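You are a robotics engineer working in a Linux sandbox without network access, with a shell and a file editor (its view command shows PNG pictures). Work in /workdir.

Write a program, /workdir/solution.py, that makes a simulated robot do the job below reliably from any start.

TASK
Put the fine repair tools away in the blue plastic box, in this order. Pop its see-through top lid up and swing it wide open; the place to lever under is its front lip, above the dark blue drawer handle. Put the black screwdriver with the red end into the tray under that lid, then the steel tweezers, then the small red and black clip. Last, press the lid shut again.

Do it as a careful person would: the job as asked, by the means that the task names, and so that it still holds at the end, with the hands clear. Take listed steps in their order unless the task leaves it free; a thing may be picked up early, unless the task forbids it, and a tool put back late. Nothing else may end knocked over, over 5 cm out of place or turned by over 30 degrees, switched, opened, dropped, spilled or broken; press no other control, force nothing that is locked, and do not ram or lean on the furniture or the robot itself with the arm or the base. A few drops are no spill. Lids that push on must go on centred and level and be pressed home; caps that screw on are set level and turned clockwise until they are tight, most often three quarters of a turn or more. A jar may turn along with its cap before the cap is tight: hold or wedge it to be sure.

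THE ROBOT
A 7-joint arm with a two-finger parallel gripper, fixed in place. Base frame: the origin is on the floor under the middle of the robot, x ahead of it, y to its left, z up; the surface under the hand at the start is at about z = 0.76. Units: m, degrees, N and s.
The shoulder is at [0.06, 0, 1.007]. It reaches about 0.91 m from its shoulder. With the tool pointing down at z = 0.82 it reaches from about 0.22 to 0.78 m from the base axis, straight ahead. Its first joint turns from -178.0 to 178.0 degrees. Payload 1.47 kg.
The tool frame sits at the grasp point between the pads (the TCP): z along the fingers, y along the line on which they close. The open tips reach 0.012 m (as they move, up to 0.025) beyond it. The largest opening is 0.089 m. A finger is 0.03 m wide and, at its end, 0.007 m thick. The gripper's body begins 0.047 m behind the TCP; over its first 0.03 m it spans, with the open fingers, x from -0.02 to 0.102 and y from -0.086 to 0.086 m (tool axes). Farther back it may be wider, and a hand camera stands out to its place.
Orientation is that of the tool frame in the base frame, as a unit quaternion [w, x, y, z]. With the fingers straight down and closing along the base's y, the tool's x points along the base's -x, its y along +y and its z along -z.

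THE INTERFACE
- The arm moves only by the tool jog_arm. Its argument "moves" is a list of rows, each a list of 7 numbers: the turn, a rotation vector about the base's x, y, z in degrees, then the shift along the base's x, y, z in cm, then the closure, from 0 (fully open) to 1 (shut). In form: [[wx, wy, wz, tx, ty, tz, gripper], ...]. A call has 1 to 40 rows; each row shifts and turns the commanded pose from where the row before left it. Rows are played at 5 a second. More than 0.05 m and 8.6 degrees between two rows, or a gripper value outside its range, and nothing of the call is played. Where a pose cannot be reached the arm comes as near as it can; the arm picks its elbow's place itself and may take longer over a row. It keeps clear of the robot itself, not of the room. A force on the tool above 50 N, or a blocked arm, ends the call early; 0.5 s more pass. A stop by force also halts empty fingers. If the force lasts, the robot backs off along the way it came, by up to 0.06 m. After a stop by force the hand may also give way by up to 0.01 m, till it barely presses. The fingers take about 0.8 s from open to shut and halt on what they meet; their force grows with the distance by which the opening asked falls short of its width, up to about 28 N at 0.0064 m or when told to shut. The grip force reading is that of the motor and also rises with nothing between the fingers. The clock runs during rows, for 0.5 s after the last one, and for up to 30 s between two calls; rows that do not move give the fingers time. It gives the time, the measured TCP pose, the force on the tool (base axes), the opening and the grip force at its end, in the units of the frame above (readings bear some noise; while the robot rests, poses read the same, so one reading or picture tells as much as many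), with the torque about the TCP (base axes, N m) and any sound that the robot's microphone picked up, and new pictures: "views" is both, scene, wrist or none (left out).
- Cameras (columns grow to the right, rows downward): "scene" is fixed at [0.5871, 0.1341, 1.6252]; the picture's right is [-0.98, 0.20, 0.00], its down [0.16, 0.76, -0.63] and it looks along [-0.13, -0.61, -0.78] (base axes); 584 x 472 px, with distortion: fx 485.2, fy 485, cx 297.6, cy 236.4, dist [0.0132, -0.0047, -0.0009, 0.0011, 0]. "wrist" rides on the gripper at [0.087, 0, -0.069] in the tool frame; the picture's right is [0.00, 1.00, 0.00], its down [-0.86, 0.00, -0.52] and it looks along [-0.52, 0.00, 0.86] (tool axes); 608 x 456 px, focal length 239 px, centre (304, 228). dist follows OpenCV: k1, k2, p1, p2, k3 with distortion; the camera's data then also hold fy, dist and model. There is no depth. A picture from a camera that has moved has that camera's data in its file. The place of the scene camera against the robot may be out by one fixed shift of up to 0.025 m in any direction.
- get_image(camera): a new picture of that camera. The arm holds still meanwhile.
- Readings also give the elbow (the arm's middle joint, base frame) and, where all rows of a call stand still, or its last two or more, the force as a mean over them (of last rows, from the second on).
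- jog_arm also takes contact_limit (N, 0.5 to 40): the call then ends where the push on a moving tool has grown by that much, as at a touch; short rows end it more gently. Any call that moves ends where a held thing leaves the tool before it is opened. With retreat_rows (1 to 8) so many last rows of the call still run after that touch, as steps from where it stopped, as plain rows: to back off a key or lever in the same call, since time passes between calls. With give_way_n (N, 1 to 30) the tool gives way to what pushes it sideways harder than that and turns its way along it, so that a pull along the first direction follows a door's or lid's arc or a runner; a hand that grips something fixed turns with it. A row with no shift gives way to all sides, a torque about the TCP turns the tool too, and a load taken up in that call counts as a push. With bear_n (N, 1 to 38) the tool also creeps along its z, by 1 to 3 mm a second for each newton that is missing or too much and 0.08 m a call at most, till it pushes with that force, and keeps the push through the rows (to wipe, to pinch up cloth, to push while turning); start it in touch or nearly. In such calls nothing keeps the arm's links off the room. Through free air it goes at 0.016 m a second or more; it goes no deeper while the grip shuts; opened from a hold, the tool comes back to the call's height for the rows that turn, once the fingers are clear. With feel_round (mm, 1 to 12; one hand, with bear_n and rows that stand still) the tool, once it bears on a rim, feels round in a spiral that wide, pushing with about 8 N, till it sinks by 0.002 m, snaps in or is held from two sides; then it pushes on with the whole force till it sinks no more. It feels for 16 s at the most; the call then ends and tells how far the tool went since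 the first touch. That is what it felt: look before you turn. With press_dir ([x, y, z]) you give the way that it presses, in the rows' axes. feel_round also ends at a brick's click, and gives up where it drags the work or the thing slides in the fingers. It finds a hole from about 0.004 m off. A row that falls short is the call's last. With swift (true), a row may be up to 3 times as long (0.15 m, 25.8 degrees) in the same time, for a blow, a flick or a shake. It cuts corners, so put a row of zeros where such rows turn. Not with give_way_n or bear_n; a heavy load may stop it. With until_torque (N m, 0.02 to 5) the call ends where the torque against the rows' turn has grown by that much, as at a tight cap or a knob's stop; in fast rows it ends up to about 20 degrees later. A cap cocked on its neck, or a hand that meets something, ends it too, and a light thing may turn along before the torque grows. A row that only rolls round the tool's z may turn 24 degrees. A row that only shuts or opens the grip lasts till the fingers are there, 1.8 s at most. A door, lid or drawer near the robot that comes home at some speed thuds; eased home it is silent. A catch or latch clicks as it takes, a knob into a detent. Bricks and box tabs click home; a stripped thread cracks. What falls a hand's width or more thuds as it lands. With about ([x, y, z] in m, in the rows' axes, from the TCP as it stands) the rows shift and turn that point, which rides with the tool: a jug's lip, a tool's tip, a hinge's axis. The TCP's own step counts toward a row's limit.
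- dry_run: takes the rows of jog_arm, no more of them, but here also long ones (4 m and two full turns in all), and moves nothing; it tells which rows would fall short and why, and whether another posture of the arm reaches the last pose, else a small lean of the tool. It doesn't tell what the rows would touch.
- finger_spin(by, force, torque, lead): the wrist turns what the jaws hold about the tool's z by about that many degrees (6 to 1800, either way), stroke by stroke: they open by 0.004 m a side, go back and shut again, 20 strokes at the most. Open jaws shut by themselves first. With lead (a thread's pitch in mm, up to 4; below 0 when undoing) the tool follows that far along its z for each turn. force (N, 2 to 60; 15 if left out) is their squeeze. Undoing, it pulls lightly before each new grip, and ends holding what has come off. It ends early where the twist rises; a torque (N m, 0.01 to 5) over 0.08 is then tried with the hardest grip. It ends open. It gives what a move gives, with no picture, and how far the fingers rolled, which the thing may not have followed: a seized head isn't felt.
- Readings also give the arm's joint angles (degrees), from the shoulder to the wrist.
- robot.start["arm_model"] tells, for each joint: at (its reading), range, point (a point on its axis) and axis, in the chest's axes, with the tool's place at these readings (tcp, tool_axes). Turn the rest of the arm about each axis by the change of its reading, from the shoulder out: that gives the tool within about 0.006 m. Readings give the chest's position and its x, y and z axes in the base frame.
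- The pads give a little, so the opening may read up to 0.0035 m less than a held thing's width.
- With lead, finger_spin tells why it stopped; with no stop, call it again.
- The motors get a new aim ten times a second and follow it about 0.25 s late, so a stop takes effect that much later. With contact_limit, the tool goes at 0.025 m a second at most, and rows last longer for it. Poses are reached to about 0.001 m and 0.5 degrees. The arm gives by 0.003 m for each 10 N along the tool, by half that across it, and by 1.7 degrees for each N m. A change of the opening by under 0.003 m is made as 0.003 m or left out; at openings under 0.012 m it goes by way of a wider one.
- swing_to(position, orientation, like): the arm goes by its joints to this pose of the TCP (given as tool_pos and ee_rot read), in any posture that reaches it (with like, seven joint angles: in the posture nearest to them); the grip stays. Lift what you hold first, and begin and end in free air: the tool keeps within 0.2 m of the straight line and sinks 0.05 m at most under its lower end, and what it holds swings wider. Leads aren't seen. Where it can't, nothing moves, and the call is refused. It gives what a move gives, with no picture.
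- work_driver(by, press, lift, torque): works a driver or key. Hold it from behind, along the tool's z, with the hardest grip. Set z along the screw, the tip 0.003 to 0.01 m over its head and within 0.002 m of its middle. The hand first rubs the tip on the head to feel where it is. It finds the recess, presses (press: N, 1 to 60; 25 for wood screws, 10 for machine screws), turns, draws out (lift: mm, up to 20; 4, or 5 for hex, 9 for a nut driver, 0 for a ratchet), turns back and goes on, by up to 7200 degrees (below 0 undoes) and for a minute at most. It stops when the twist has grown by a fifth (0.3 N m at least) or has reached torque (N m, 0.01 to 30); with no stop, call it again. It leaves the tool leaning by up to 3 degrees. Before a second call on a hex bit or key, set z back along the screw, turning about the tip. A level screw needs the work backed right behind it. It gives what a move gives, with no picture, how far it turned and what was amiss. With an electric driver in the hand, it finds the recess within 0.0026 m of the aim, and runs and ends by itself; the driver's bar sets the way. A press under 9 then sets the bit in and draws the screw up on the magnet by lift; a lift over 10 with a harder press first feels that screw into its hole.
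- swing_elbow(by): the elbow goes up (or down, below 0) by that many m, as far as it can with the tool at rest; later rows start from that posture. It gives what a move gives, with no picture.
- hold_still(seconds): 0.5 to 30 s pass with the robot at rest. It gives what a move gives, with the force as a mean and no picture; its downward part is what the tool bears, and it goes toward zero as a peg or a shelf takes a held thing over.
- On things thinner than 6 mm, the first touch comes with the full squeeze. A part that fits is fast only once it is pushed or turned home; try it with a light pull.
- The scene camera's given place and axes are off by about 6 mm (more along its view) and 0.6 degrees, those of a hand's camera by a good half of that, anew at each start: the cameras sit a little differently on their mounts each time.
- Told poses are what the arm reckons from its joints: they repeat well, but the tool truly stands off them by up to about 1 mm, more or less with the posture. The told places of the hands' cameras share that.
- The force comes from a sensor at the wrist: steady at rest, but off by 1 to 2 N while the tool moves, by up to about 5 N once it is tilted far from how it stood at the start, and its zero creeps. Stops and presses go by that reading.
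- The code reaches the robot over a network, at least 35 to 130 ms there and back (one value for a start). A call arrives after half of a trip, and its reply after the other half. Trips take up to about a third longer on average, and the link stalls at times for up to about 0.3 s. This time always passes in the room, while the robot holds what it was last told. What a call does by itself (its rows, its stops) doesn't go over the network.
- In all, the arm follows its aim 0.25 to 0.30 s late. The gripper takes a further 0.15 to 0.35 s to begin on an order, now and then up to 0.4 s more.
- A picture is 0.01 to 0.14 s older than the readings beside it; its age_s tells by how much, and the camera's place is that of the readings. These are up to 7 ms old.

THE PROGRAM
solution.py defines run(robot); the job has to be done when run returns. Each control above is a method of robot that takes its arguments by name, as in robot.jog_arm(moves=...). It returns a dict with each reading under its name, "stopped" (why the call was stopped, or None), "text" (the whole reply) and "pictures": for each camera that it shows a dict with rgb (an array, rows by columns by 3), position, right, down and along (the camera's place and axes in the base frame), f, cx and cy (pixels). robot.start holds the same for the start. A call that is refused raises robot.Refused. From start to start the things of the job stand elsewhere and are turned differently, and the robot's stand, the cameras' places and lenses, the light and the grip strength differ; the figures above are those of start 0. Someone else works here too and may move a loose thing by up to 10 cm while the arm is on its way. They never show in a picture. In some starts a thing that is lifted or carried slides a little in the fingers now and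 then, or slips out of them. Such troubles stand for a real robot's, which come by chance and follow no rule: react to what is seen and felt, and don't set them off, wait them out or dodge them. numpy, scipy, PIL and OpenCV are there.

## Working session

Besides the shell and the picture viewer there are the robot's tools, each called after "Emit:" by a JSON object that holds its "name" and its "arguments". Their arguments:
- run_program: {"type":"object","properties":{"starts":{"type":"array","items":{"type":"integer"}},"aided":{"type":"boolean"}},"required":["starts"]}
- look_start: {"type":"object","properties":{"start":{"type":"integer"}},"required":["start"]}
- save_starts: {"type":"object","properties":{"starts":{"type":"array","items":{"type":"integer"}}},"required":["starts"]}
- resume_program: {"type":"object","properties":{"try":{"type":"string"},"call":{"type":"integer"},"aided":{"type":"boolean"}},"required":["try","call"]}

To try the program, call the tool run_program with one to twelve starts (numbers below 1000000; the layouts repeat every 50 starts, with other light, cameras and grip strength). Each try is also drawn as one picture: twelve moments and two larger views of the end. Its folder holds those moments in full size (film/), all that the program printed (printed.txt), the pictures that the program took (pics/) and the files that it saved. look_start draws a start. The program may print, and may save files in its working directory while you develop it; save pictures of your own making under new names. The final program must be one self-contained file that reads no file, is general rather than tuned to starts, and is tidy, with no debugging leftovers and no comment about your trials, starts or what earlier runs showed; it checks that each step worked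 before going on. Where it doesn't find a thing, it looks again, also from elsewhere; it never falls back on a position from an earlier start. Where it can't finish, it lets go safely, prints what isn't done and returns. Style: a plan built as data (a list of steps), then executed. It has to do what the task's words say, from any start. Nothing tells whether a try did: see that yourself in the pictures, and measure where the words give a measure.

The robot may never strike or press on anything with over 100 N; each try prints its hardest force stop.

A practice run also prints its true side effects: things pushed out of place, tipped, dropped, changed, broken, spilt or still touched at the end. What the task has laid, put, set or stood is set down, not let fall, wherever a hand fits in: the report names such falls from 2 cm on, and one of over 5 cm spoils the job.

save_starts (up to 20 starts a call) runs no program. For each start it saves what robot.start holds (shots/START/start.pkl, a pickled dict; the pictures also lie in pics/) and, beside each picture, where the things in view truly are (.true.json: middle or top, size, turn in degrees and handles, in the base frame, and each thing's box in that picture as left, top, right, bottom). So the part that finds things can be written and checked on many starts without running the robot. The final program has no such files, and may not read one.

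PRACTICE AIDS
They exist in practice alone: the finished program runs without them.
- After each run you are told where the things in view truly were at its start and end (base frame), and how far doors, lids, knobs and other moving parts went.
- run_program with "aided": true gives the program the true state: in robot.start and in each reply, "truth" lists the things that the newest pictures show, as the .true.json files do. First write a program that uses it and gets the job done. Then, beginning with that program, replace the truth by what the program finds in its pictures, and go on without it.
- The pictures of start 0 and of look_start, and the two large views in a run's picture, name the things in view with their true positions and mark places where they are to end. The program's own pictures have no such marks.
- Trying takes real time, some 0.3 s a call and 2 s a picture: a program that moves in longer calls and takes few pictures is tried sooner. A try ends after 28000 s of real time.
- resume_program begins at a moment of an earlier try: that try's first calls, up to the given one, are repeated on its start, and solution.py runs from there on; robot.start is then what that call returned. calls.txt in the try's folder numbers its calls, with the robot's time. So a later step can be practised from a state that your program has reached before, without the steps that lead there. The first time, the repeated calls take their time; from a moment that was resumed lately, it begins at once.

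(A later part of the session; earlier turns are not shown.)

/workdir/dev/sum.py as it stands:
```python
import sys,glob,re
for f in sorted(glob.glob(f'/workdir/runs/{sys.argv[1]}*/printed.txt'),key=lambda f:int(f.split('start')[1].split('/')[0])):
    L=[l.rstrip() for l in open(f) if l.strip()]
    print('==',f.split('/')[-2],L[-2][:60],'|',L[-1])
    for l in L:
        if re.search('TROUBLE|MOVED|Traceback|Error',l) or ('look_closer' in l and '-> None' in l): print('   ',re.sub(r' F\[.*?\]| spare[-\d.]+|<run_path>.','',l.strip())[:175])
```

Emit:
{"name": "run_program", "arguments": {"starts": [3,7,12,14,20,23,25,26,36,37], "aided": true}}

```text
start 3: the program ran to its end; ended at 333 s after 119 calls; force stops 0; side effects: none; picture: runs/011_start3/film.png
truly, at the start (base frame, m): organiser lid middle [0.524, -0.52, 0.871], turned to -0.0 degrees (shut 0.0, open 95.0); precision screwdriver middle [0.737, -0.205, 0.767], turned 55.0 degrees; organiser top tray top [0.525, -0.52, 0.829], turned -92.0 degrees; steel tweezers middle [0.354, -0.329, 0.76], turned -165.0 degrees; red clip middle [0.244, -0.421, 0.765], turned -16.0 degrees
truly, at the end (base frame, m): organiser lid middle [0.524, -0.52, 0.871], turned to -0.0 degrees (shut 0.0, open 95.0); precision screwdriver middle [0.528, -0.554, 0.834], turned 0.0 degrees; organiser top tray top [0.525, -0.52, 0.829], turned -92.0 degrees; steel tweezers middle [0.528, -0.484, 0.83], turned 0.0 degrees; red clip middle [0.504, -0.519, 0.835], turned 0.0 degrees; tweezer leg middle [0.531, -0.484, 0.834], turned to -0.0 degrees (shut 0.0, open 4.0); blue organiser box middle [0.525, -0.52, 0.804], turned -90.0 degrees; organiser drawer middle [0.521, -0.52, 0.784], slid to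 0.0 (shut 0.0, open 0.117); loose phone speaker middle [0.3, -0.2, 0.762], turned -90.0 degrees; black test lead middle [0.684, -0.335, 0.765]; red test lead middle [0.712, -0.414, 0.764]; yellow box lid middle [0.7, -0.596, 0.799], turned to -0.0 degrees (shut 0.0, open 110.0); short pry tool middle [0.717, -0.347, 0.764], turned -29.0 degrees; yellow parts box middle [0.7, -0.596, 0.778], turned -113.0 degrees; smart watch middle [0.4, -0.75, 0.765], turned -90.0 degrees; inner tail strap middle [0.433, -0.75, 0.761], turned to 0.0 degrees (shut 0.0, open 80.0)
truly, parts that move: organiser lid turns from 0 (shut) to 95 (open) degrees: -0 at the start, -0 to 91.2 on the way, -0 at the end; tweezer leg turns from 0 (shut) to 4 (open) degrees: -0 at the start, -0 to 0.2 on the way, -0 at the end; organiser drawer slides from 0 (shut) to 117 (open) mm: 0 at the start, 0 to 0 on the way, 0 at the end; outer buckle strap turns from 0 (shut) to 80 (open) degrees: -0 at the start, -0 to -0 on the way, -0 at the end; inner buckle strap turns from 0 (shut) to 80 (open) degrees: 0 at the start, 0 to 0 on the way, 0 at the end; inner tail strap turns from 0 (shut) to 80 (open) degrees: 0 at the start, 0 to 0 on the way, 0 at the end; outer tail strap turns from 0 (shut) to 80 (open) degrees: -0 at the start, -0 to -0 on the way, -0 at the end; yellow box lid turns from 0 (shut) to 110 (open) degrees: -0 at the start, -0 to -0 on the way, -0 at the end

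start 7: the program ran to its end; ended at 462 s after 194 calls; force stops 0; side effects: none; picture: runs/011_start7/film.png
truly, at the start (base frame, m): organiser lid middle [0.574, -0.52, 0.871], turned to -0.0 degrees (shut 0.0, open 95.0); precision screwdriver middle [0.787, -0.205, 0.767], turned 55.0 degrees; steel tweezers middle [0.375, -0.439, 0.76], turned -50.0 degrees; red clip middle [0.495, -0.284, 0.765], turned 98.0 degrees
truly, at the end (base frame, m): organiser lid middle [0.577, -0.523, 0.871], turned to -0.0 degrees (shut 0.0, open 95.0); precision screwdriver middle [0.581, -0.56, 0.834], turned 2.0 degrees; organiser top tray top [0.579, -0.523, 0.829], turned -90.0 degrees; steel tweezers middle [0.287, -0.394, 0.76], turned -46.0 degrees; red clip middle [0.556, -0.514, 0.835], turned 2.0 degrees; blue organiser box middle [0.579, -0.523, 0.804], turned -88.0 degrees; organiser drawer middle [0.574, -0.524, 0.784], slid to 0.0 (shut 0.0, open 0.117); tweezer leg middle [0.289, -0.396, 0.764], turned to -0.0 degrees (shut 0.0, open 4.0); loose phone speaker middle [0.35, -0.2, 0.762], turned -90.0 degrees; black test lead middle [0.734, -0.335, 0.765]; red test lead middle [0.762, -0.414, 0.764]; yellow box lid middle [0.75, -0.596, 0.799], turned to -0.0 degrees (shut 0.0, open 110.0); short pry tool middle [0.767, -0.347, 0.764], turned -29.0 degrees; smart watch middle [0.45, -0.75, 0.765], turned -90.0 degrees; yellow parts box middle [0.75, -0.596, 0.778], turned -113.0 degrees; inner tail strap middle [0.483, -0.75, 0.761], turned to 0.0 degrees (shut 0.0, open 80.0)
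truly, parts that move: organiser lid turns from 0 (shut) to 95 (open) degrees: -0 at the start, -0 to 90.1 on the way, -0 at the end; tweezer leg turns from 0 (shut) to 4 (open) degrees: -0 at the start, -0 to -0 on the way, -0 at the end; organiser drawer slides from 0 (shut) to 117 (open) mm: 0 at the start, 0 to 0.1 on the way, 0 at the end; outer buckle strap turns from 0 (shut) to 80 (open) degrees: -0 at the start, -0 to -0 on the way, -0 at the end; inner buckle strap turns from 0 (shut) to 80 (open) degrees: 0 at the start, 0 to 0 on the way, 0 at the end; inner tail strap turns from 0 (shut) to 80 (open) degrees: 0 at the start, 0 to 0 on the way, 0 at the end; outer tail strap turns from 0 (shut) to 80 (open) degrees: -0 at the start, -0 to -0 on the way, -0 at the end; yellow box lid turns from 0 (shut) to 110 (open) degrees: -0 at the start, -0 to -0 on the way, -0 at the end

start 12: the program ran to its end; ended at 343 s after 123 calls; force stops 0; side effects: none; picture: runs/011_start12/film.png
truly, at the start (base frame, m): organiser lid middle [0.524, -0.52, 0.871], turned to -0.0 degrees (shut 0.0, open 95.0); precision screwdriver middle [0.737, -0.205, 0.767], turned 55.0 degrees; organiser top tray top [0.525, -0.52, 0.829], turned -92.0 degrees; steel tweezers middle [0.371, -0.5, 0.76], turned 102.0 degrees; red clip middle [0.213, -0.427, 0.765], turned 10.0 degrees
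truly, at the end (base frame, m): organiser lid middle [0.523, -0.52, 0.871], turned to -0.0 degrees (shut 0.0, open 95.0); precision screwdriver middle [0.526, -0.554, 0.834], turned 0.0 degrees; steel tweezers middle [0.524, -0.485, 0.83], turned -180.0 degrees; red clip middle [0.504, -0.52, 0.835], turned 0.0 degrees; tweezer leg middle [0.521, -0.485, 0.834], turned to -0.0 degrees (shut 0.0, open 4.0); blue organiser box middle [0.524, -0.52, 0.804], turned -90.0 degrees; organiser drawer middle [0.52, -0.52, 0.784], slid to 0.0 (shut 0.0, open 0.117); loose phone speaker middle [0.3, -0.2, 0.762], turned -90.0 degrees; black test lead middle [0.684, -0.335, 0.765]; red test lead middle [0.712, -0.414, 0.764]; yellow box lid middle [0.7, -0.596, 0.799], turned to -0.0 degrees (shut 0.0, open 110.0); short pry tool middle [0.717, -0.347, 0.764], turned -29.0 degrees; yellow parts box middle [0.7, -0.596, 0.778], turned -113.0 degrees; smart watch middle [0.4, -0.75, 0.765], turned -90.0 degrees; inner tail strap middle [0.433, -0.75, 0.761], turned to 0.0 degrees (shut 0.0, open 80.0); outer tail strap middle [0.458, -0.75, 0.761], turned to -0.0 degrees (shut 0.0, open 80.0)
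truly, parts that move: organiser lid turns from 0 (shut) to 95 (open) degrees: -0 at the start, -0 to 90.6 on the way, -0 at the end; tweezer leg turns from 0 (shut) to 4 (open) degrees: -0 at the start, -0 to -0 on the way, -0 at the end; organiser drawer slides from 0 (shut) to 117 (open) mm: 0 at the start, 0 to 0 on the way, 0 at the end; outer buckle strap turns from 0 (shut) to 80 (open) degrees: -0 at the start, -0 to -0 on the way, -0 at the end; inner buckle strap turns from 0 (shut) to 80 (open) degrees: 0 at the start, 0 to 0 on the way, 0 at the end; inner tail strap turns from 0 (shut) to 80 (open) degrees: 0 at the start, 0 to 0 on the way, 0 at the end; outer tail strap turns from 0 (shut) to 80 (open) degrees: -0 at the start, -0 to -0 on the way, -0 at the end; yellow box lid turns from 0 (shut) to 110 (open) degrees: -0 at the start, -0 to -0 on the way, -0 at the end

start 14: the program ran to its end; ended at 475 s after 182 calls; force stops 0; side effects: none; picture: runs/011_start14/film.png
truly, at the start (base frame, m): organiser lid middle [0.574, -0.57, 0.871], turned to -0.0 degrees (shut 0.0, open 95.0); precision screwdriver middle [0.787, -0.255, 0.767], turned 55.0 degrees; organiser top tray top [0.575, -0.57, 0.829], turned -92.0 degrees; steel tweezers middle [0.352, -0.514, 0.76], turned -117.0 degrees; red clip middle [0.384, -0.447, 0.765], turned -158.0 degrees
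truly, at the end (base frame, m): organiser lid middle [0.571, -0.57, 0.871], turned to -0.0 degrees (shut 0.0, open 95.0); precision screwdriver middle [0.576, -0.545, 0.834], turned -2.0 degrees; steel tweezers middle [0.575, -0.53, 0.835], turned 5.0 degrees; red clip middle [0.541, -0.58, 0.835], turned -170.0 degrees; tweezer leg middle [0.578, -0.526, 0.835], turned to -0.0 degrees (shut 0.0, open 4.0); sim tray middle [0.526, -0.538, 0.772], turned -119.0 degrees; blue organiser box middle [0.572, -0.57, 0.804], turned -92.0 degrees; organiser drawer middle [0.567, -0.57, 0.784], slid to 0.0008 (shut 0.0, open 0.117); loose phone speaker middle [0.35, -0.25, 0.762], turned -90.0 degrees; black test lead middle [0.734, -0.385, 0.765]; red test lead middle [0.762, -0.464, 0.764]; yellow box lid middle [0.75, -0.646, 0.799], turned to -0.0 degrees (shut 0.0, open 110.0); short pry tool middle [0.767, -0.397, 0.764], turned -29.0 degrees; yellow parts box middle [0.75, -0.646, 0.778], turned -113.0 degrees; smart watch middle [0.45, -0.8, 0.765], turned -90.0 degrees; inner tail strap middle [0.483, -0.8, 0.761], turned to 0.0 degrees (shut 0.0, open 80.0)
truly, parts that move: organiser lid turns from 0 (shut) to 95 (open) degrees: -0 at the start, -0 to 90.8 on the way, -0 at the end; tweezer leg turns from 0 (shut) to 4 (open) degrees: -0 at the start, -0 to 0.1 on the way, -0 at the end; organiser drawer slides from 0 (shut) to 117 (open) mm: 0 at the start, 0 to 0.8 on the way, 0.8 at the end; outer buckle strap turns from 0 (shut) to 80 (open) degrees: -0 at the start, -0 to -0 on the way, -0 at the end; inner buckle strap turns from 0 (shut) to 80 (open) degrees: 0 at the start, 0 to 0 on the way, 0 at the end; inner tail strap turns from 0 (shut) to 80 (open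) degrees: 0 at the start, 0 to 0 on the way, 0 at the end; outer tail strap turns from 0 (shut) to 80 (open) degrees: -0 at the start, -0 to -0 on the way, -0 at the end; yellow box lid turns from 0 (shut) to 110 (open) degrees: -0 at the start, -0 to -0 on the way, -0 at the end

start 20: the program ran to its end; ended at 536 s after 182 calls; force stops 0; side effects: none; picture: runs/011_start20/film.png
truly, at the start (base frame, m): organiser lid middle [0.524, -0.52, 0.871], turned to -0.0 degrees (shut 0.0, open 95.0); precision screwdriver middle [0.737, -0.205, 0.767], turned 55.0 degrees; organiser top tray top [0.525, -0.52, 0.829], turned -92.0 degrees; steel tweezers middle [0.463, -0.371, 0.76], turned -136.0 degrees; red clip middle [0.208, -0.596, 0.765], turned -158.0 degrees
truly, at the end (base frame, m): organiser lid middle [0.524, -0.52, 0.871], turned to -0.0 degrees (shut 0.0, open 95.0); precision screwdriver middle [0.525, -0.556, 0.834], turned 0.0 degrees; organiser top tray top [0.525, -0.52, 0.829], turned -92.0 degrees; steel tweezers middle [0.524, -0.485, 0.83], turned 0.0 degrees; red clip middle [0.504, -0.52, 0.835], turned -179.0 degrees; tweezer leg middle [0.527, -0.485, 0.834], turned to -0.0 degrees (shut 0.0, open 4.0); blue organiser box middle [0.525, -0.52, 0.804], turned -90.0 degrees; organiser drawer middle [0.52, -0.52, 0.784], slid to 0.0 (shut 0.0, open 0.117); loose phone speaker middle [0.3, -0.2, 0.762], turned -90.0 degrees; black test lead middle [0.684, -0.335, 0.765]; red test lead middle [0.712, -0.414, 0.764]; yellow box lid middle [0.7, -0.596, 0.799], turned to -0.0 degrees (shut 0.0, open 110.0); short pry tool middle [0.717, -0.347, 0.764], turned -29.0 degrees; yellow parts box middle [0.7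, -0.596, 0.778], turned -113.0 degrees; smart watch middle [0.4, -0.75, 0.765], turned -90.0 degrees; inner tail strap middle [0.433, -0.75, 0.761], turned to 0.0 degrees (shut 0.0, open 80.0)
truly, parts that move: organiser lid turns from 0 (shut) to 95 (open) degrees: -0 at the start, -0 to 90 on the way, -0 at the end; tweezer leg turns from 0 (shut) to 4 (open) degrees: -0 at the start, -0 to -0 on the way, -0 at the end; organiser drawer slides from 0 (shut) to 117 (open) mm: 0 at the start, 0 to 0 on the way, 0 at the end; outer buckle strap turns from 0 (shut) to 80 (open) degrees: -0 at the start, -0 to -0 on the way, -0 at the end; inner buckle strap turns from 0 (shut) to 80 (open) degrees: 0 at the start, 0 to 0 on the way, 0 at the end; inner tail strap turns from 0 (shut) to 80 (open) degrees: 0 at the start, 0 to 0 on the way, 0 at the end; outer tail strap turns from 0 (shut) to 80 (open) degrees: -0 at the start, -0 to -0 on the way, -0 at the end; yellow box lid turns from 0 (shut) to 110 (open) degrees: -0 at the start, -0 to -0 on the way, -0 at the end

start 23: the program ran to its end; ended at 400 s after 159 calls; force stops 0; side effects: none; picture: runs/011_start23/film.png
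truly, at the start (base frame, m): organiser lid middle [0.524, -0.47, 0.871], turned to -0.0 degrees (shut 0.0, open 95.0); precision screwdriver middle [0.737, -0.155, 0.767], turned 55.0 degrees; steel tweezers middle [0.383, -0.274, 0.76], turned 0.0 degrees; red clip middle [0.212, -0.103, 0.765], turned 31.0 degrees
truly, at the end (base frame, m): organiser lid middle [0.645, -0.452, 0.936], turned to 90.6 degrees (shut 0.0, open 95.0); precision screwdriver middle [0.537, -0.492, 0.834], turned 3.0 degrees; organiser top tray top [0.534, -0.458, 0.829], turned -89.0 degrees; steel tweezers middle [0.384, -0.273, 0.76], turned -1.0 degrees; red clip middle [0.212, -0.103, 0.765], turned 31.0 degrees; blue organiser box middle [0.534, -0.458, 0.804], turned -87.0 degrees; organiser drawer middle [0.529, -0.458, 0.784], slid to 0.0 (shut 0.0, open 0.117); tweezer leg middle [0.387, -0.273, 0.764], turned to -0.0 degrees (shut 0.0, open 4.0); loose phone speaker middle [0.3, -0.15, 0.762], turned -90.0 degrees; black test lead middle [0.684, -0.285, 0.765]; red test lead middle [0.713, -0.363, 0.764]; yellow box lid middle [0.7, -0.546, 0.799], turned to -0.0 degrees (shut 0.0, open 110.0); short pry tool middle [0.717, -0.297, 0.764], turned -29.0 degrees; yellow parts box middle [0.7, -0.546, 0.778], turned -113.0 degrees; smart watch middle [0.4, -0.7, 0.765], turned -90.0 degrees; inner tail strap middle [0.433, -0.7, 0.761], turned to 0.0 degrees (shut 0.0, open 80.0)
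truly, parts that move: organiser lid turns from 0 (shut) to 95 (open) degrees: -0 at the start, -0 to 91.3 on the way, 90.6 at the end; tweezer leg turns from 0 (shut) to 4 (open) degrees: -0 at the start, -0 to 0.5 on the way, -0 at the end; organiser drawer slides from 0 (shut) to 117 (open) mm: 0 at the start, 0 to 0.1 on the way, 0 at the end; outer buckle strap turns from 0 (shut) to 80 (open) degrees: -0 at the start, -0 to -0 on the way, -0 at the end; inner buckle strap turns from 0 (shut) to 80 (open) degrees: 0 at the start, 0 to 0 on the way, 0 at the end; inner tail strap turns from 0 (shut) to 80 (open) degrees: 0 at the start, 0 to 0 on the way, 0 at the end; outer tail strap turns from 0 (shut) to 80 (open) degrees: -0 at the start, -0 to -0 on the way, -0 at the end; yellow box lid turns from 0 (shut) to 110 (open) degrees: -0 at the start, -0 to -0 on the way, -0 at the end

start 25: the program ran to its end; ended at 158 s after 54 calls; force stops 0; side effects: none; picture: runs/011_start25/film.png
truly, at the start (base frame, m): organiser lid middle [0.524, -0.47, 0.871], turned to -0.0 degrees (shut 0.0, open 95.0); precision screwdriver middle [0.737, -0.155, 0.767], turned 55.0 degrees; organiser top tray top [0.525, -0.47, 0.829], turned -92.0 degrees; steel tweezers middle [0.502, -0.181, 0.76], turned 95.0 degrees; red clip middle [0.447, -0.295, 0.765], turned 83.0 degrees; tweezer leg middle [0.502, -0.178, 0.764], turned to -0.0 degrees (shut 0.0, open 4.0); loose phone speaker middle [0.3, -0.15, 0.762], turned -90.0 degrees; sim tray middle [0.479, -0.44, 0.772], turned -117.0 degrees; blue organiser box middle [0.525, -0.47, 0.804], turned -90.0 degrees
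truly, at the end (base frame, m): organiser lid middle [0.635, -0.47, 0.936], turned to 90.1 degrees (shut 0.0, open 95.0); precision screwdriver middle [0.737, -0.155, 0.767], turned 55.0 degrees; organiser top tray top [0.525, -0.47, 0.829], turned -92.0 degrees; steel tweezers middle [0.502, -0.181, 0.76], turned 95.0 degrees; red clip middle [0.447, -0.295, 0.765], turned 83.0 degrees; sim tray middle [0.479, -0.439, 0.772], turned -117.0 degrees; blue organiser box middle [0.525, -0.47, 0.804], turned -90.0 degrees; organiser drawer middle [0.52, -0.47, 0.784], slid to 0.0 (shut 0.0, open 0.117); sim tray middle [0.487, -0.5, 0.772], turned -76.0 degrees; tweezer leg middle [0.502, -0.178, 0.764], turned to -0.0 degrees (shut 0.0, open 4.0); loose phone speaker middle [0.3, -0.15, 0.762], turned -90.0 degrees; black test lead middle [0.684, -0.285, 0.765]; red test lead middle [0.712, -0.364, 0.764]; yellow box lid middle [0.7, -0.546, 0.799], turned to -0.0 degrees (shut 0.0, open 110.0); short pry tool middle [0.717, -0.297, 0.764], turned -29.0 degrees; yellow parts box middle [0.7, -0.546, 0.778], turned -113.0 degrees
truly, parts that move: organiser lid turns from 0 (shut) to 95 (open) degrees: -0 at the start, -0 to 90.1 on the way, 90.1 at the end; tweezer leg turns from 0 (shut) to 4 (open) degrees: -0 at the start, -0 to -0 on the way, -0 at the end; organiser drawer slides from 0 (shut) to 117 (open) mm: 0 at the start, 0 to 0 on the way, 0 at the end; outer buckle strap turns from 0 (shut) to 80 (open) degrees: -0 at the start, -0 to -0 on the way, -0 at the end; inner buckle strap turns from 0 (shut) to 80 (open) degrees: 0 at the start, 0 to 0 on the way, 0 at the end; inner tail strap turns from 0 (shut) to 80 (open) degrees: 0 at the start, 0 to 0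 on the way, 0 at the end; outer tail strap turns from 0 (shut) to 80 (open) degrees: -0 at the start, -0 to -0 on the way, -0 at the end; yellow box lid turns from 0 (shut) to 110 (open) degrees: -0 at the start, -0 to -0 on the way, -0 at the end

start 26: the program ran to its end; ended at 445 s after 164 calls; force stops 0; side effects: none; picture: runs/011_start26/film.png
truly, at the start (base frame, m): organiser lid middle [0.524, -0.52, 0.871], turned to -0.0 degrees (shut 0.0, open 95.0); precision screwdriver middle [0.737, -0.205, 0.767], turned 55.0 degrees; organiser top tray top [0.525, -0.52, 0.829], turned -92.0 degrees; steel tweezers middle [0.498, -0.128, 0.76], turned 110.0 degrees; red clip middle [0.327, -0.33, 0.765], turned 32.0 degrees; loose phone speaker middle [0.3, -0.2, 0.762], turned -90.0 degrees; blue organiser box middle [0.525, -0.52, 0.804], turned -90.0 degrees; organiser drawer middle [0.52, -0.52, 0.784], slid to 0.0 (shut 0.0, open 0.117)
truly, at the end (base frame, m): organiser lid middle [0.644, -0.515, 0.936], turned to 91.2 degrees (shut 0.0, open 95.0); precision screwdriver middle [0.542, -0.567, 0.834], turned 8.0 degrees; organiser top tray top [0.533, -0.528, 0.829], turned -86.0 degrees; steel tweezers middle [0.498, -0.128, 0.76], turned 110.0 degrees; red clip middle [0.327, -0.33, 0.765], turned 32.0 degrees; blue organiser box middle [0.533, -0.528, 0.804], turned -84.0 degrees; organiser drawer middle [0.528, -0.528, 0.784], slid to 0.0001 (shut 0.0, open 0.117); loose phone speaker middle [0.3, -0.2, 0.762], turned -90.0 degrees; black test lead middle [0.684, -0.335, 0.765]; red test lead middle [0.712, -0.414, 0.764]; yellow box lid middle [0.7, -0.596, 0.799], turned to -0.0 degrees (shut 0.0, open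 110.0); short pry tool middle [0.717, -0.347, 0.764], turned -29.0 degrees; yellow parts box middle [0.7, -0.596, 0.778], turned -113.0 degrees; smart watch middle [0.4, -0.75, 0.765], turned -90.0 degrees; inner tail strap middle [0.433, -0.75, 0.761], turned to 0.0 degrees (shut 0.0, open 80.0); outer tail strap middle [0.458, -0.75, 0.761], turned to -0.0 degrees (shut 0.0, open 80.0)
truly, parts that move: organiser lid turns from 0 (shut) to 95 (open) degrees: -0 at the start, -0 to 91.2 on the way, 91.2 at the end; organiser drawer slides from 0 (shut) to 117 (open) mm: 0 at the start, 0 to 0.1 on the way, 0.1 at the end; tweezer leg turns from 0 (shut) to 4 (open) degrees: -0 at the start, -0 to -0 on the way, -0 at the end; outer buckle strap turns from 0 (shut) to 80 (open) degrees: -0 at the start, -0 to -0 on the way, -0 at the end; inner buckle strap turns from 0 (shut) to 80 (open) degrees: 0 at the start, 0 to 0 on the way, 0 at the end; inner tail strap turns from 0 (shut) to 80 (open) degrees: 0 at the start, 0 to 0 on the way, 0 at the end; outer tail strap turns from 0 (shut) to 80 (open) degrees: -0 at the start, -0 to -0 on the way, -0 at the end; yellow box lid turns from 0 (shut) to 110 (open) degrees: -0 at the start, -0 to -0 on the way, -0 at the end

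start 36: the program ran to its end; ended at 341 s after 120 calls; force stops 0; side effects: none; picture: runs/011_start36/film.png
truly, at the start (base frame, m): organiser lid middle [0.524, -0.47, 0.871], turned to -0.0 degrees (shut 0.0, open 95.0); precision screwdriver middle [0.737, -0.155, 0.767], turned 55.0 degrees; organiser top tray top [0.525, -0.47, 0.829], turned -92.0 degrees; steel tweezers middle [0.373, -0.154, 0.76], turned -66.0 degrees; red clip middle [0.211, -0.293, 0.765], turned -95.0 degrees
truly, at the end (base frame, m): organiser lid middle [0.524, -0.471, 0.871], turned to -0.0 degrees (shut 0.0, open 95.0); precision screwdriver middle [0.527, -0.507, 0.834], turned 0.0 degrees; steel tweezers middle [0.526, -0.434, 0.83], turned 0.0 degrees; red clip middle [0.506, -0.47, 0.835], turned -179.0 degrees; tweezer leg middle [0.529, -0.434, 0.834], turned to -0.0 degrees (shut 0.0, open 4.0); sim tray middle [0.479, -0.44, 0.772], turned -116.0 degrees; blue organiser box middle [0.525, -0.47, 0.804], turned -90.0 degrees; organiser drawer middle [0.521, -0.471, 0.784], slid to 0.0 (shut 0.0, open 0.117); loose phone speaker middle [0.3, -0.15, 0.762], turned -90.0 degrees; black test lead middle [0.684, -0.285, 0.765]; red test lead middle [0.712, -0.364, 0.764]; yellow box lid middle [0.7, -0.546, 0.799], turned to -0.0 degrees (shut 0.0, open 110.0); short pry tool middle [0.717, -0.297, 0.764], turned -29.0 degrees; yellow parts box middle [0.7, -0.546, 0.778], turned -113.0 degrees; smart watch middle [0.4, -0.7, 0.765], turned -90.0 degrees; inner tail strap middle [0.433, -0.7, 0.761], turned to 0.0 degrees (shut 0.0, open 80.0)
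truly, parts that move: organiser lid turns from 0 (shut) to 95 (open) degrees: -0 at the start, -0 to 90.3 on the way, -0 at the end; tweezer leg turns from 0 (shut) to 4 (open) degrees: -0 at the start, -0 to 0.2 on the way, -0 at the end; organiser drawer slides from 0 (shut) to 117 (open) mm: 0 at the start, 0 to 0 on the way, 0 at the end; outer buckle strap turns from 0 (shut) to 80 (open) degrees: -0 at the start, -0 to -0 on the way, -0 at the end; inner buckle strap turns from 0 (shut) to 80 (open) degrees: 0 at the start, 0 to 0 on the way, 0 at the end; inner tail strap turns from 0 (shut) to 80 (open) degrees: 0 at the start, 0 to 0 on the way, 0 at the end; outer tail strap turns from 0 (shut) to 80 (open) degrees: -0 at the start, -0 to -0 on the way, -0 at the end; yellow box lid turns from 0 (shut) to 110 (open) degrees: -0 at the start, -0 to -0 on the way, -0 at the end

start 37: the program ran to its end; ended at 532 s after 200 calls; force stops 0; side effects: none; picture: runs/011_start37/film.png
truly, at the start (base frame, m): organiser lid middle [0.574, -0.57, 0.871], turned to -0.0 degrees (shut 0.0, open 95.0); precision screwdriver middle [0.787, -0.255, 0.767], turned 55.0 degrees; organiser top tray top [0.575, -0.57, 0.829], turned -92.0 degrees; red clip middle [0.396, -0.593, 0.765], turned -159.0 degrees; loose phone speaker middle [0.35, -0.25, 0.762], turned -90.0 degrees; tweezer leg middle [0.415, -0.198, 0.764], turned to -0.0 degrees (shut 0.0, open 4.0)
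truly, at the end (base frame, m): organiser lid middle [0.574, -0.57, 0.871], turned to -0.0 degrees (shut 0.0, open 95.0); precision screwdriver middle [0.576, -0.544, 0.834], turned 0.0 degrees; organiser top tray top [0.575, -0.57, 0.829], turned -92.0 degrees; steel tweezers middle [0.58, -0.527, 0.835], turned 12.0 degrees; red clip middle [0.552, -0.559, 0.836], turned -177.0 degrees; tweezer leg middle [0.583, -0.522, 0.835], turned to -0.0 degrees (shut 0.0, open 4.0); blue organiser box middle [0.575, -0.57, 0.804], turned -90.0 degrees; organiser drawer middle [0.57, -0.57, 0.784], slid to 0.0 (shut 0.0, open 0.117); loose phone speaker middle [0.35, -0.25, 0.762], turned -90.0 degrees; black test lead middle [0.734, -0.385, 0.765]; red test lead middle [0.762, -0.464, 0.764]; yellow box lid middle [0.75, -0.646, 0.799], turned to -0.0 degrees (shut 0.0, open 110.0); short pry tool middle [0.767, -0.397, 0.764], turned -29.0 degrees; yellow parts box middle [0.75, -0.646, 0.778], turned -113.0 degrees; smart watch middle [0.45, -0.8, 0.765], turned -90.0 degrees; inner tail strap middle [0.483, -0.8, 0.761], turned to 0.0 degrees (shut 0.0, open 80.0)
truly, parts that move: organiser lid turns from 0 (shut) to 95 (open) degrees: -0 at the start, -0 to 91 on the way, -0 at the end; tweezer leg turns from 0 (shut) to 4 (open) degrees: -0 at the start, -0 to 0.1 on the way, -0 at the end; organiser drawer slides from 0 (shut) to 117 (open) mm: 0 at the start, 0 to 0 on the way, 0 at the end; outer buckle strap turns from 0 (shut) to 80 (open) degrees: -0 at the start, -0 to -0 on the way, -0 at the end; inner buckle strap turns from 0 (shut) to 80 (open) degrees: 0 at the start, 0 to 0 on the way, 0 at the end; inner tail strap turns from 0 (shut) to 80 (open) degrees: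 0 at the start, 0 to 0 on the way, 0 at the end; outer tail strap turns from 0 (shut) to 80 (open) degrees: -0 at the start, -0 to -0 on the way, -0 at the end; yellow box lid turns from 0 (shut) to 110 (open) degrees: -0 at the start, -0 to -0 on the way, -0 at the end
```

```bash
cd /workdir && python3 dev/sum.py 011 | head -150; wc -l src/*.py
```

```text
== 011_start3 All three tools are in the tray and the lid is shut. | cpu 66 clock 333.2
== 011_start7 All three tools are in the tray and the lid is shut. | cpu 78 clock 462.1
    MOVED steel tweezers [0.375, -0.439, 0.76] -50.0 -> [0.287, -0.394, 0.76] -46.0 2 at down steel tweezers
    TROUBLE Trouble: the tweezers is no longer there <[0.3769, -0.4428, 0.768] h130 pitch0 side0> w0.0293 j[-36, 29, -19, 110, 13, 43, -13]   None
    TROUBLE Trouble: the fingers missed the tweezers <[0.5405, -0.4468, 0.8713] h-1 pitch-0 side0> w0.026 j[-26, 44, -28, 69, 20, 71, 128]   None
    TROUBLE Trouble: the fingers missed the tweezers <[0.5463, -0.4497, 0.8711] h-1 pitch-0 side0> w0.026 j[-26, 46, -28, 66, 21, 72, 128]   None
    TROUBLE Trouble: the fingers missed the tweezers <[0.5418, -0.4507, 0.8715] h0 pitch-0 side0> w0.026 j[-26, 46, -29, 67, 21, 72, 126]   None
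    TROUBLE Trouble: the fingers missed the tweezers <[0.4939, -0.5462, 0.8711] h92 pitch-0 side0> w0.026 j[-43, 57, -20, 45, 17, 80, 31]   None
    MOVED blue organiser box [0.575, -0.526, 0.804] -90.0 -> [0.579, -0.523, 0.804] -88.0 0 at tray steel tweezers
== 011_start12 All three tools are in the tray and the lid is shut. | cpu 66 clock 342.7
== 011_start14 All three tools are in the tray and the lid is shut. | cpu 84 clock 475.3
    TROUBLE Trouble: the fingers missed the tweezers <[0.5521, -0.4974, 0.8722] h3 pitch0 side0> w0.026 j[-44, 57, -3, 43, 2, 81, 131]   None
    MOVED blue organiser box [0.574, -0.57, 0.804] -90.0 -> [0.578, -0.571, 0.804] -87.0 0 at tray steel tweezers
    TROUBLE Trouble: the fingers missed the tweezers <[0.6094, -0.497, 0.8768] h-2 pitch20 side0> w0.026 j[-47, 48, 1, 63, 16, 56, 128]   None
    MOVED blue organiser box [0.578, -0.571, 0.804] -87.0 -> [0.572, -0.57, 0.804] -92.0 0 at tray steel tweezers
    TROUBLE Trouble: the fingers did not get behind the lid <[0.7251, -0.5506, 1.0481] h153 pitch-50 side0> w0.0 j[-49, 51, 15, 50, 2, 32, -19]   None
    TROUBLE Trouble: the fingers did not get behind the lid <[0.7256, -0.5503, 1.0457] h153 pitch-50 side-0> w0.0 j[-48, 52, 14, 49, 4, 32, -20]   None
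== 011_start20 All three tools are in the tray and the lid is shut. | cpu 139 clock 535.7
    205.2 look_closer tweezers -> None true [0.463, -0.371, 0.76] -136.0 tilt 2
    212.1 look_closer tweezers -> None true [0.463, -0.371, 0.76] -136.0 tilt 2
    226.4 look_closer tweezers -> None true [0.463, -0.371, 0.76] -136.0 tilt 2
    288.1 look_closer tweezers -> None true [0.463, -0.371, 0.76] -136.0 tilt 2
    MOVED steel tweezers [0.463, -0.371, 0.76] -136.0 -> [0.417, -0.345, 0.76] -117.0 2 at near steel tweezers
    TROUBLE Trouble: the fingers missed the tweezers <[0.4632, -0.3026, 0.8021] h87 pitch-0 side-0> w0.0259 j[-3, 21, -35, 119, 17, 44, 44]   None
== 011_start23 Not done: put the tweezers into the tray; put the clip into  | cpu 79 clock 400.1
    TROUBLE Trouble: the tray cannot be reached <[0.5182, -0.4322, 0.8708] h0 pitch0 side0> w0.0096 j[-24, 38, -27, 80, 18, 67, 126]   None
    MOVED steel tweezers [0.527, -0.432, 0.87] 0.0 -> [0.384, -0.273, 0.76] -1.0 2 at tray steel tweezers
    TROUBLE Trouble: the tweezers is no longer there <[0.4443, -0.4485, 0.8369] h-87 pitch0 side-0> w0.0296 j[-39, 30, -12, 95, 7, 56, -146]   None
    TROUBLE Trouble: the fingers missed the tweezers <[0.4448, -0.4476, 0.8717] h-87 pitch-0 side0> w0.0259 j[-41, 27, -10, 93, 5, 61, -145]   None
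    MOVED blue organiser box [0.524, -0.47, 0.804] -90.0 -> [0.531, -0.466, 0.804] -87.0 0 at tray steel tweezers
    TROUBLE Trouble: the fingers missed the tweezers <[0.557, -0.3834, 0.8763] h2 pitch20 side0> w0.0259 j[-22, 25, -23, 102, 34, 45, 114]   None
    MOVED blue organiser box [0.531, -0.466, 0.804] -87.0 -> [0.53, -0.459, 0.804] -88.0 0 at tray steel tweezers
    TROUBLE Trouble: the fingers missed the tweezers <[0.4496, -0.4843, 0.8717] h93 pitch0 side0> w0.0259 j[-36, 35, -21, 82, 13, 65, 28]   None
    MOVED blue organiser box [0.53, -0.459, 0.804] -88.0 -> [0.534, -0.458, 0.804] -87.0 0 at tray steel tweezers
    TROUBLE Trouble: the tweezers is no longer there <[0.4631, -0.498, 0.8744] h95 pitch-0 side0> w0.0296 j[-37, 39, -20, 76, 13, 68, 27]   None
== 011_start25 Not done: swing the lid wide open; put the screwdriver into  | cpu 11 clock 158.3
== 011_start26 Not done: put the tweezers into the tray; put the clip into  | cpu 119 clock 444.8
    194.4 look_closer tweezers -> None true [0.498, -0.128, 0.76] 110.0 tilt 2
    200.4 look_closer tweezers -> None true [0.498, -0.128, 0.76] 110.0 tilt 2
    208.2 look_closer tweezers -> None true [0.498, -0.128, 0.76] 110.0 tilt 2
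    267.2 look_closer tweezers -> None true [0.498, -0.128, 0.76] 110.0 tilt 2
    277.7 look_closer tweezers -> None true [0.498, -0.128, 0.76] 110.0 tilt 2
    286.3 look_closer tweezers -> None true [0.498, -0.128, 0.76] 110.0 tilt 2
    TROUBLE Trouble: the tweezers could not be found <[0.8051, 0.0481, 0.8929] h-172 pitch-10 side0> w0.0888 j[2, 57, 4, 42, -2, 71, -4]   None
    TROUBLE Trouble: the fingers missed the tweezers <[0.4861, -0.4474, 0.8714] h0 pitch0 side0> w0.026 j[-24, 36, -31, 84, 19, 66, 122]   None
    TROUBLE Trouble: the tweezers is no longer there <[0.4452, -0.5476, 0.8367] h86 pitch0 side0> w0.0293 j[-42, 48, -21, 66, 17, 68, 31]   None
    TROUBLE Trouble: the fingers missed the tweezers <[0.4916, -0.4489, 0.8707] h-179 pitch-0 side-0> w0.026 j[-40, 34, -8, 82, 6, 64, -50]   None
    TROUBLE Trouble: the tweezers is no longer there <[0.5688, -0.4516, 0.8434] h-3 pitch25 side0> w0.0293 j[-30, 36, -19, 92, 43, 43, 109]   None
    TROUBLE Trouble: the fingers missed the tweezers <[0.5268, -0.4525, 0.8719] h7 pitch5 side-0> w0.026 j[-29, 39, -24, 78, 21, 64, 117]   None
    MOVED blue organiser box [0.526, -0.525, 0.804] -89.0 -> [0.533, -0.528, 0.804] -84.0 0 at tray steel tweezers
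== 011_start36 All three tools are in the tray and the lid is shut. | cpu 66 clock 341.4
== 011_start37 Not done: press the lid shut. | cpu 98 clock 532.1
    TROUBLE Slipped: it slipped out of the fingers <[0.6746, -0.3071, 0.796] h35 pitch0 side-11> w0.0 j[-10, 46, -20, 81, 12, 46, 115] stopped in row 8:   stopped in row 8: the he
    MOVED precision screwdriver [0.787, -0.255, 0.767] 55.0 -> [0.71, -0.297, 0.767] 39.0 120 at tray precision screwdriver
    TROUBLE Slipped: it slipped out of the fingers <[0.3684, -0.57, 0.8833] h1 pitch0 side-12> w0.0 j[-31, 34, -36, 90, 17, 51, 109] stopped in row 14: thud stopped in row 14: the
    MOVED red clip [0.396, -0.593, 0.765] -159.0 -> [0.344, -0.631, 0.766] -170.0 90 at tray red clip
    TROUBLE Trouble: the fingers did not get behind the lid <[0.7286, -0.5436, 1.0456] h155 pitch-50 side-0> w0.0 j[-49, 51, 15, 50, 6, 32, -23]   None
  205 src/1_head.py
  300 src/2_vision.py
   93 src/3_arm.py
  400 src/4_job.py
  998 total
```

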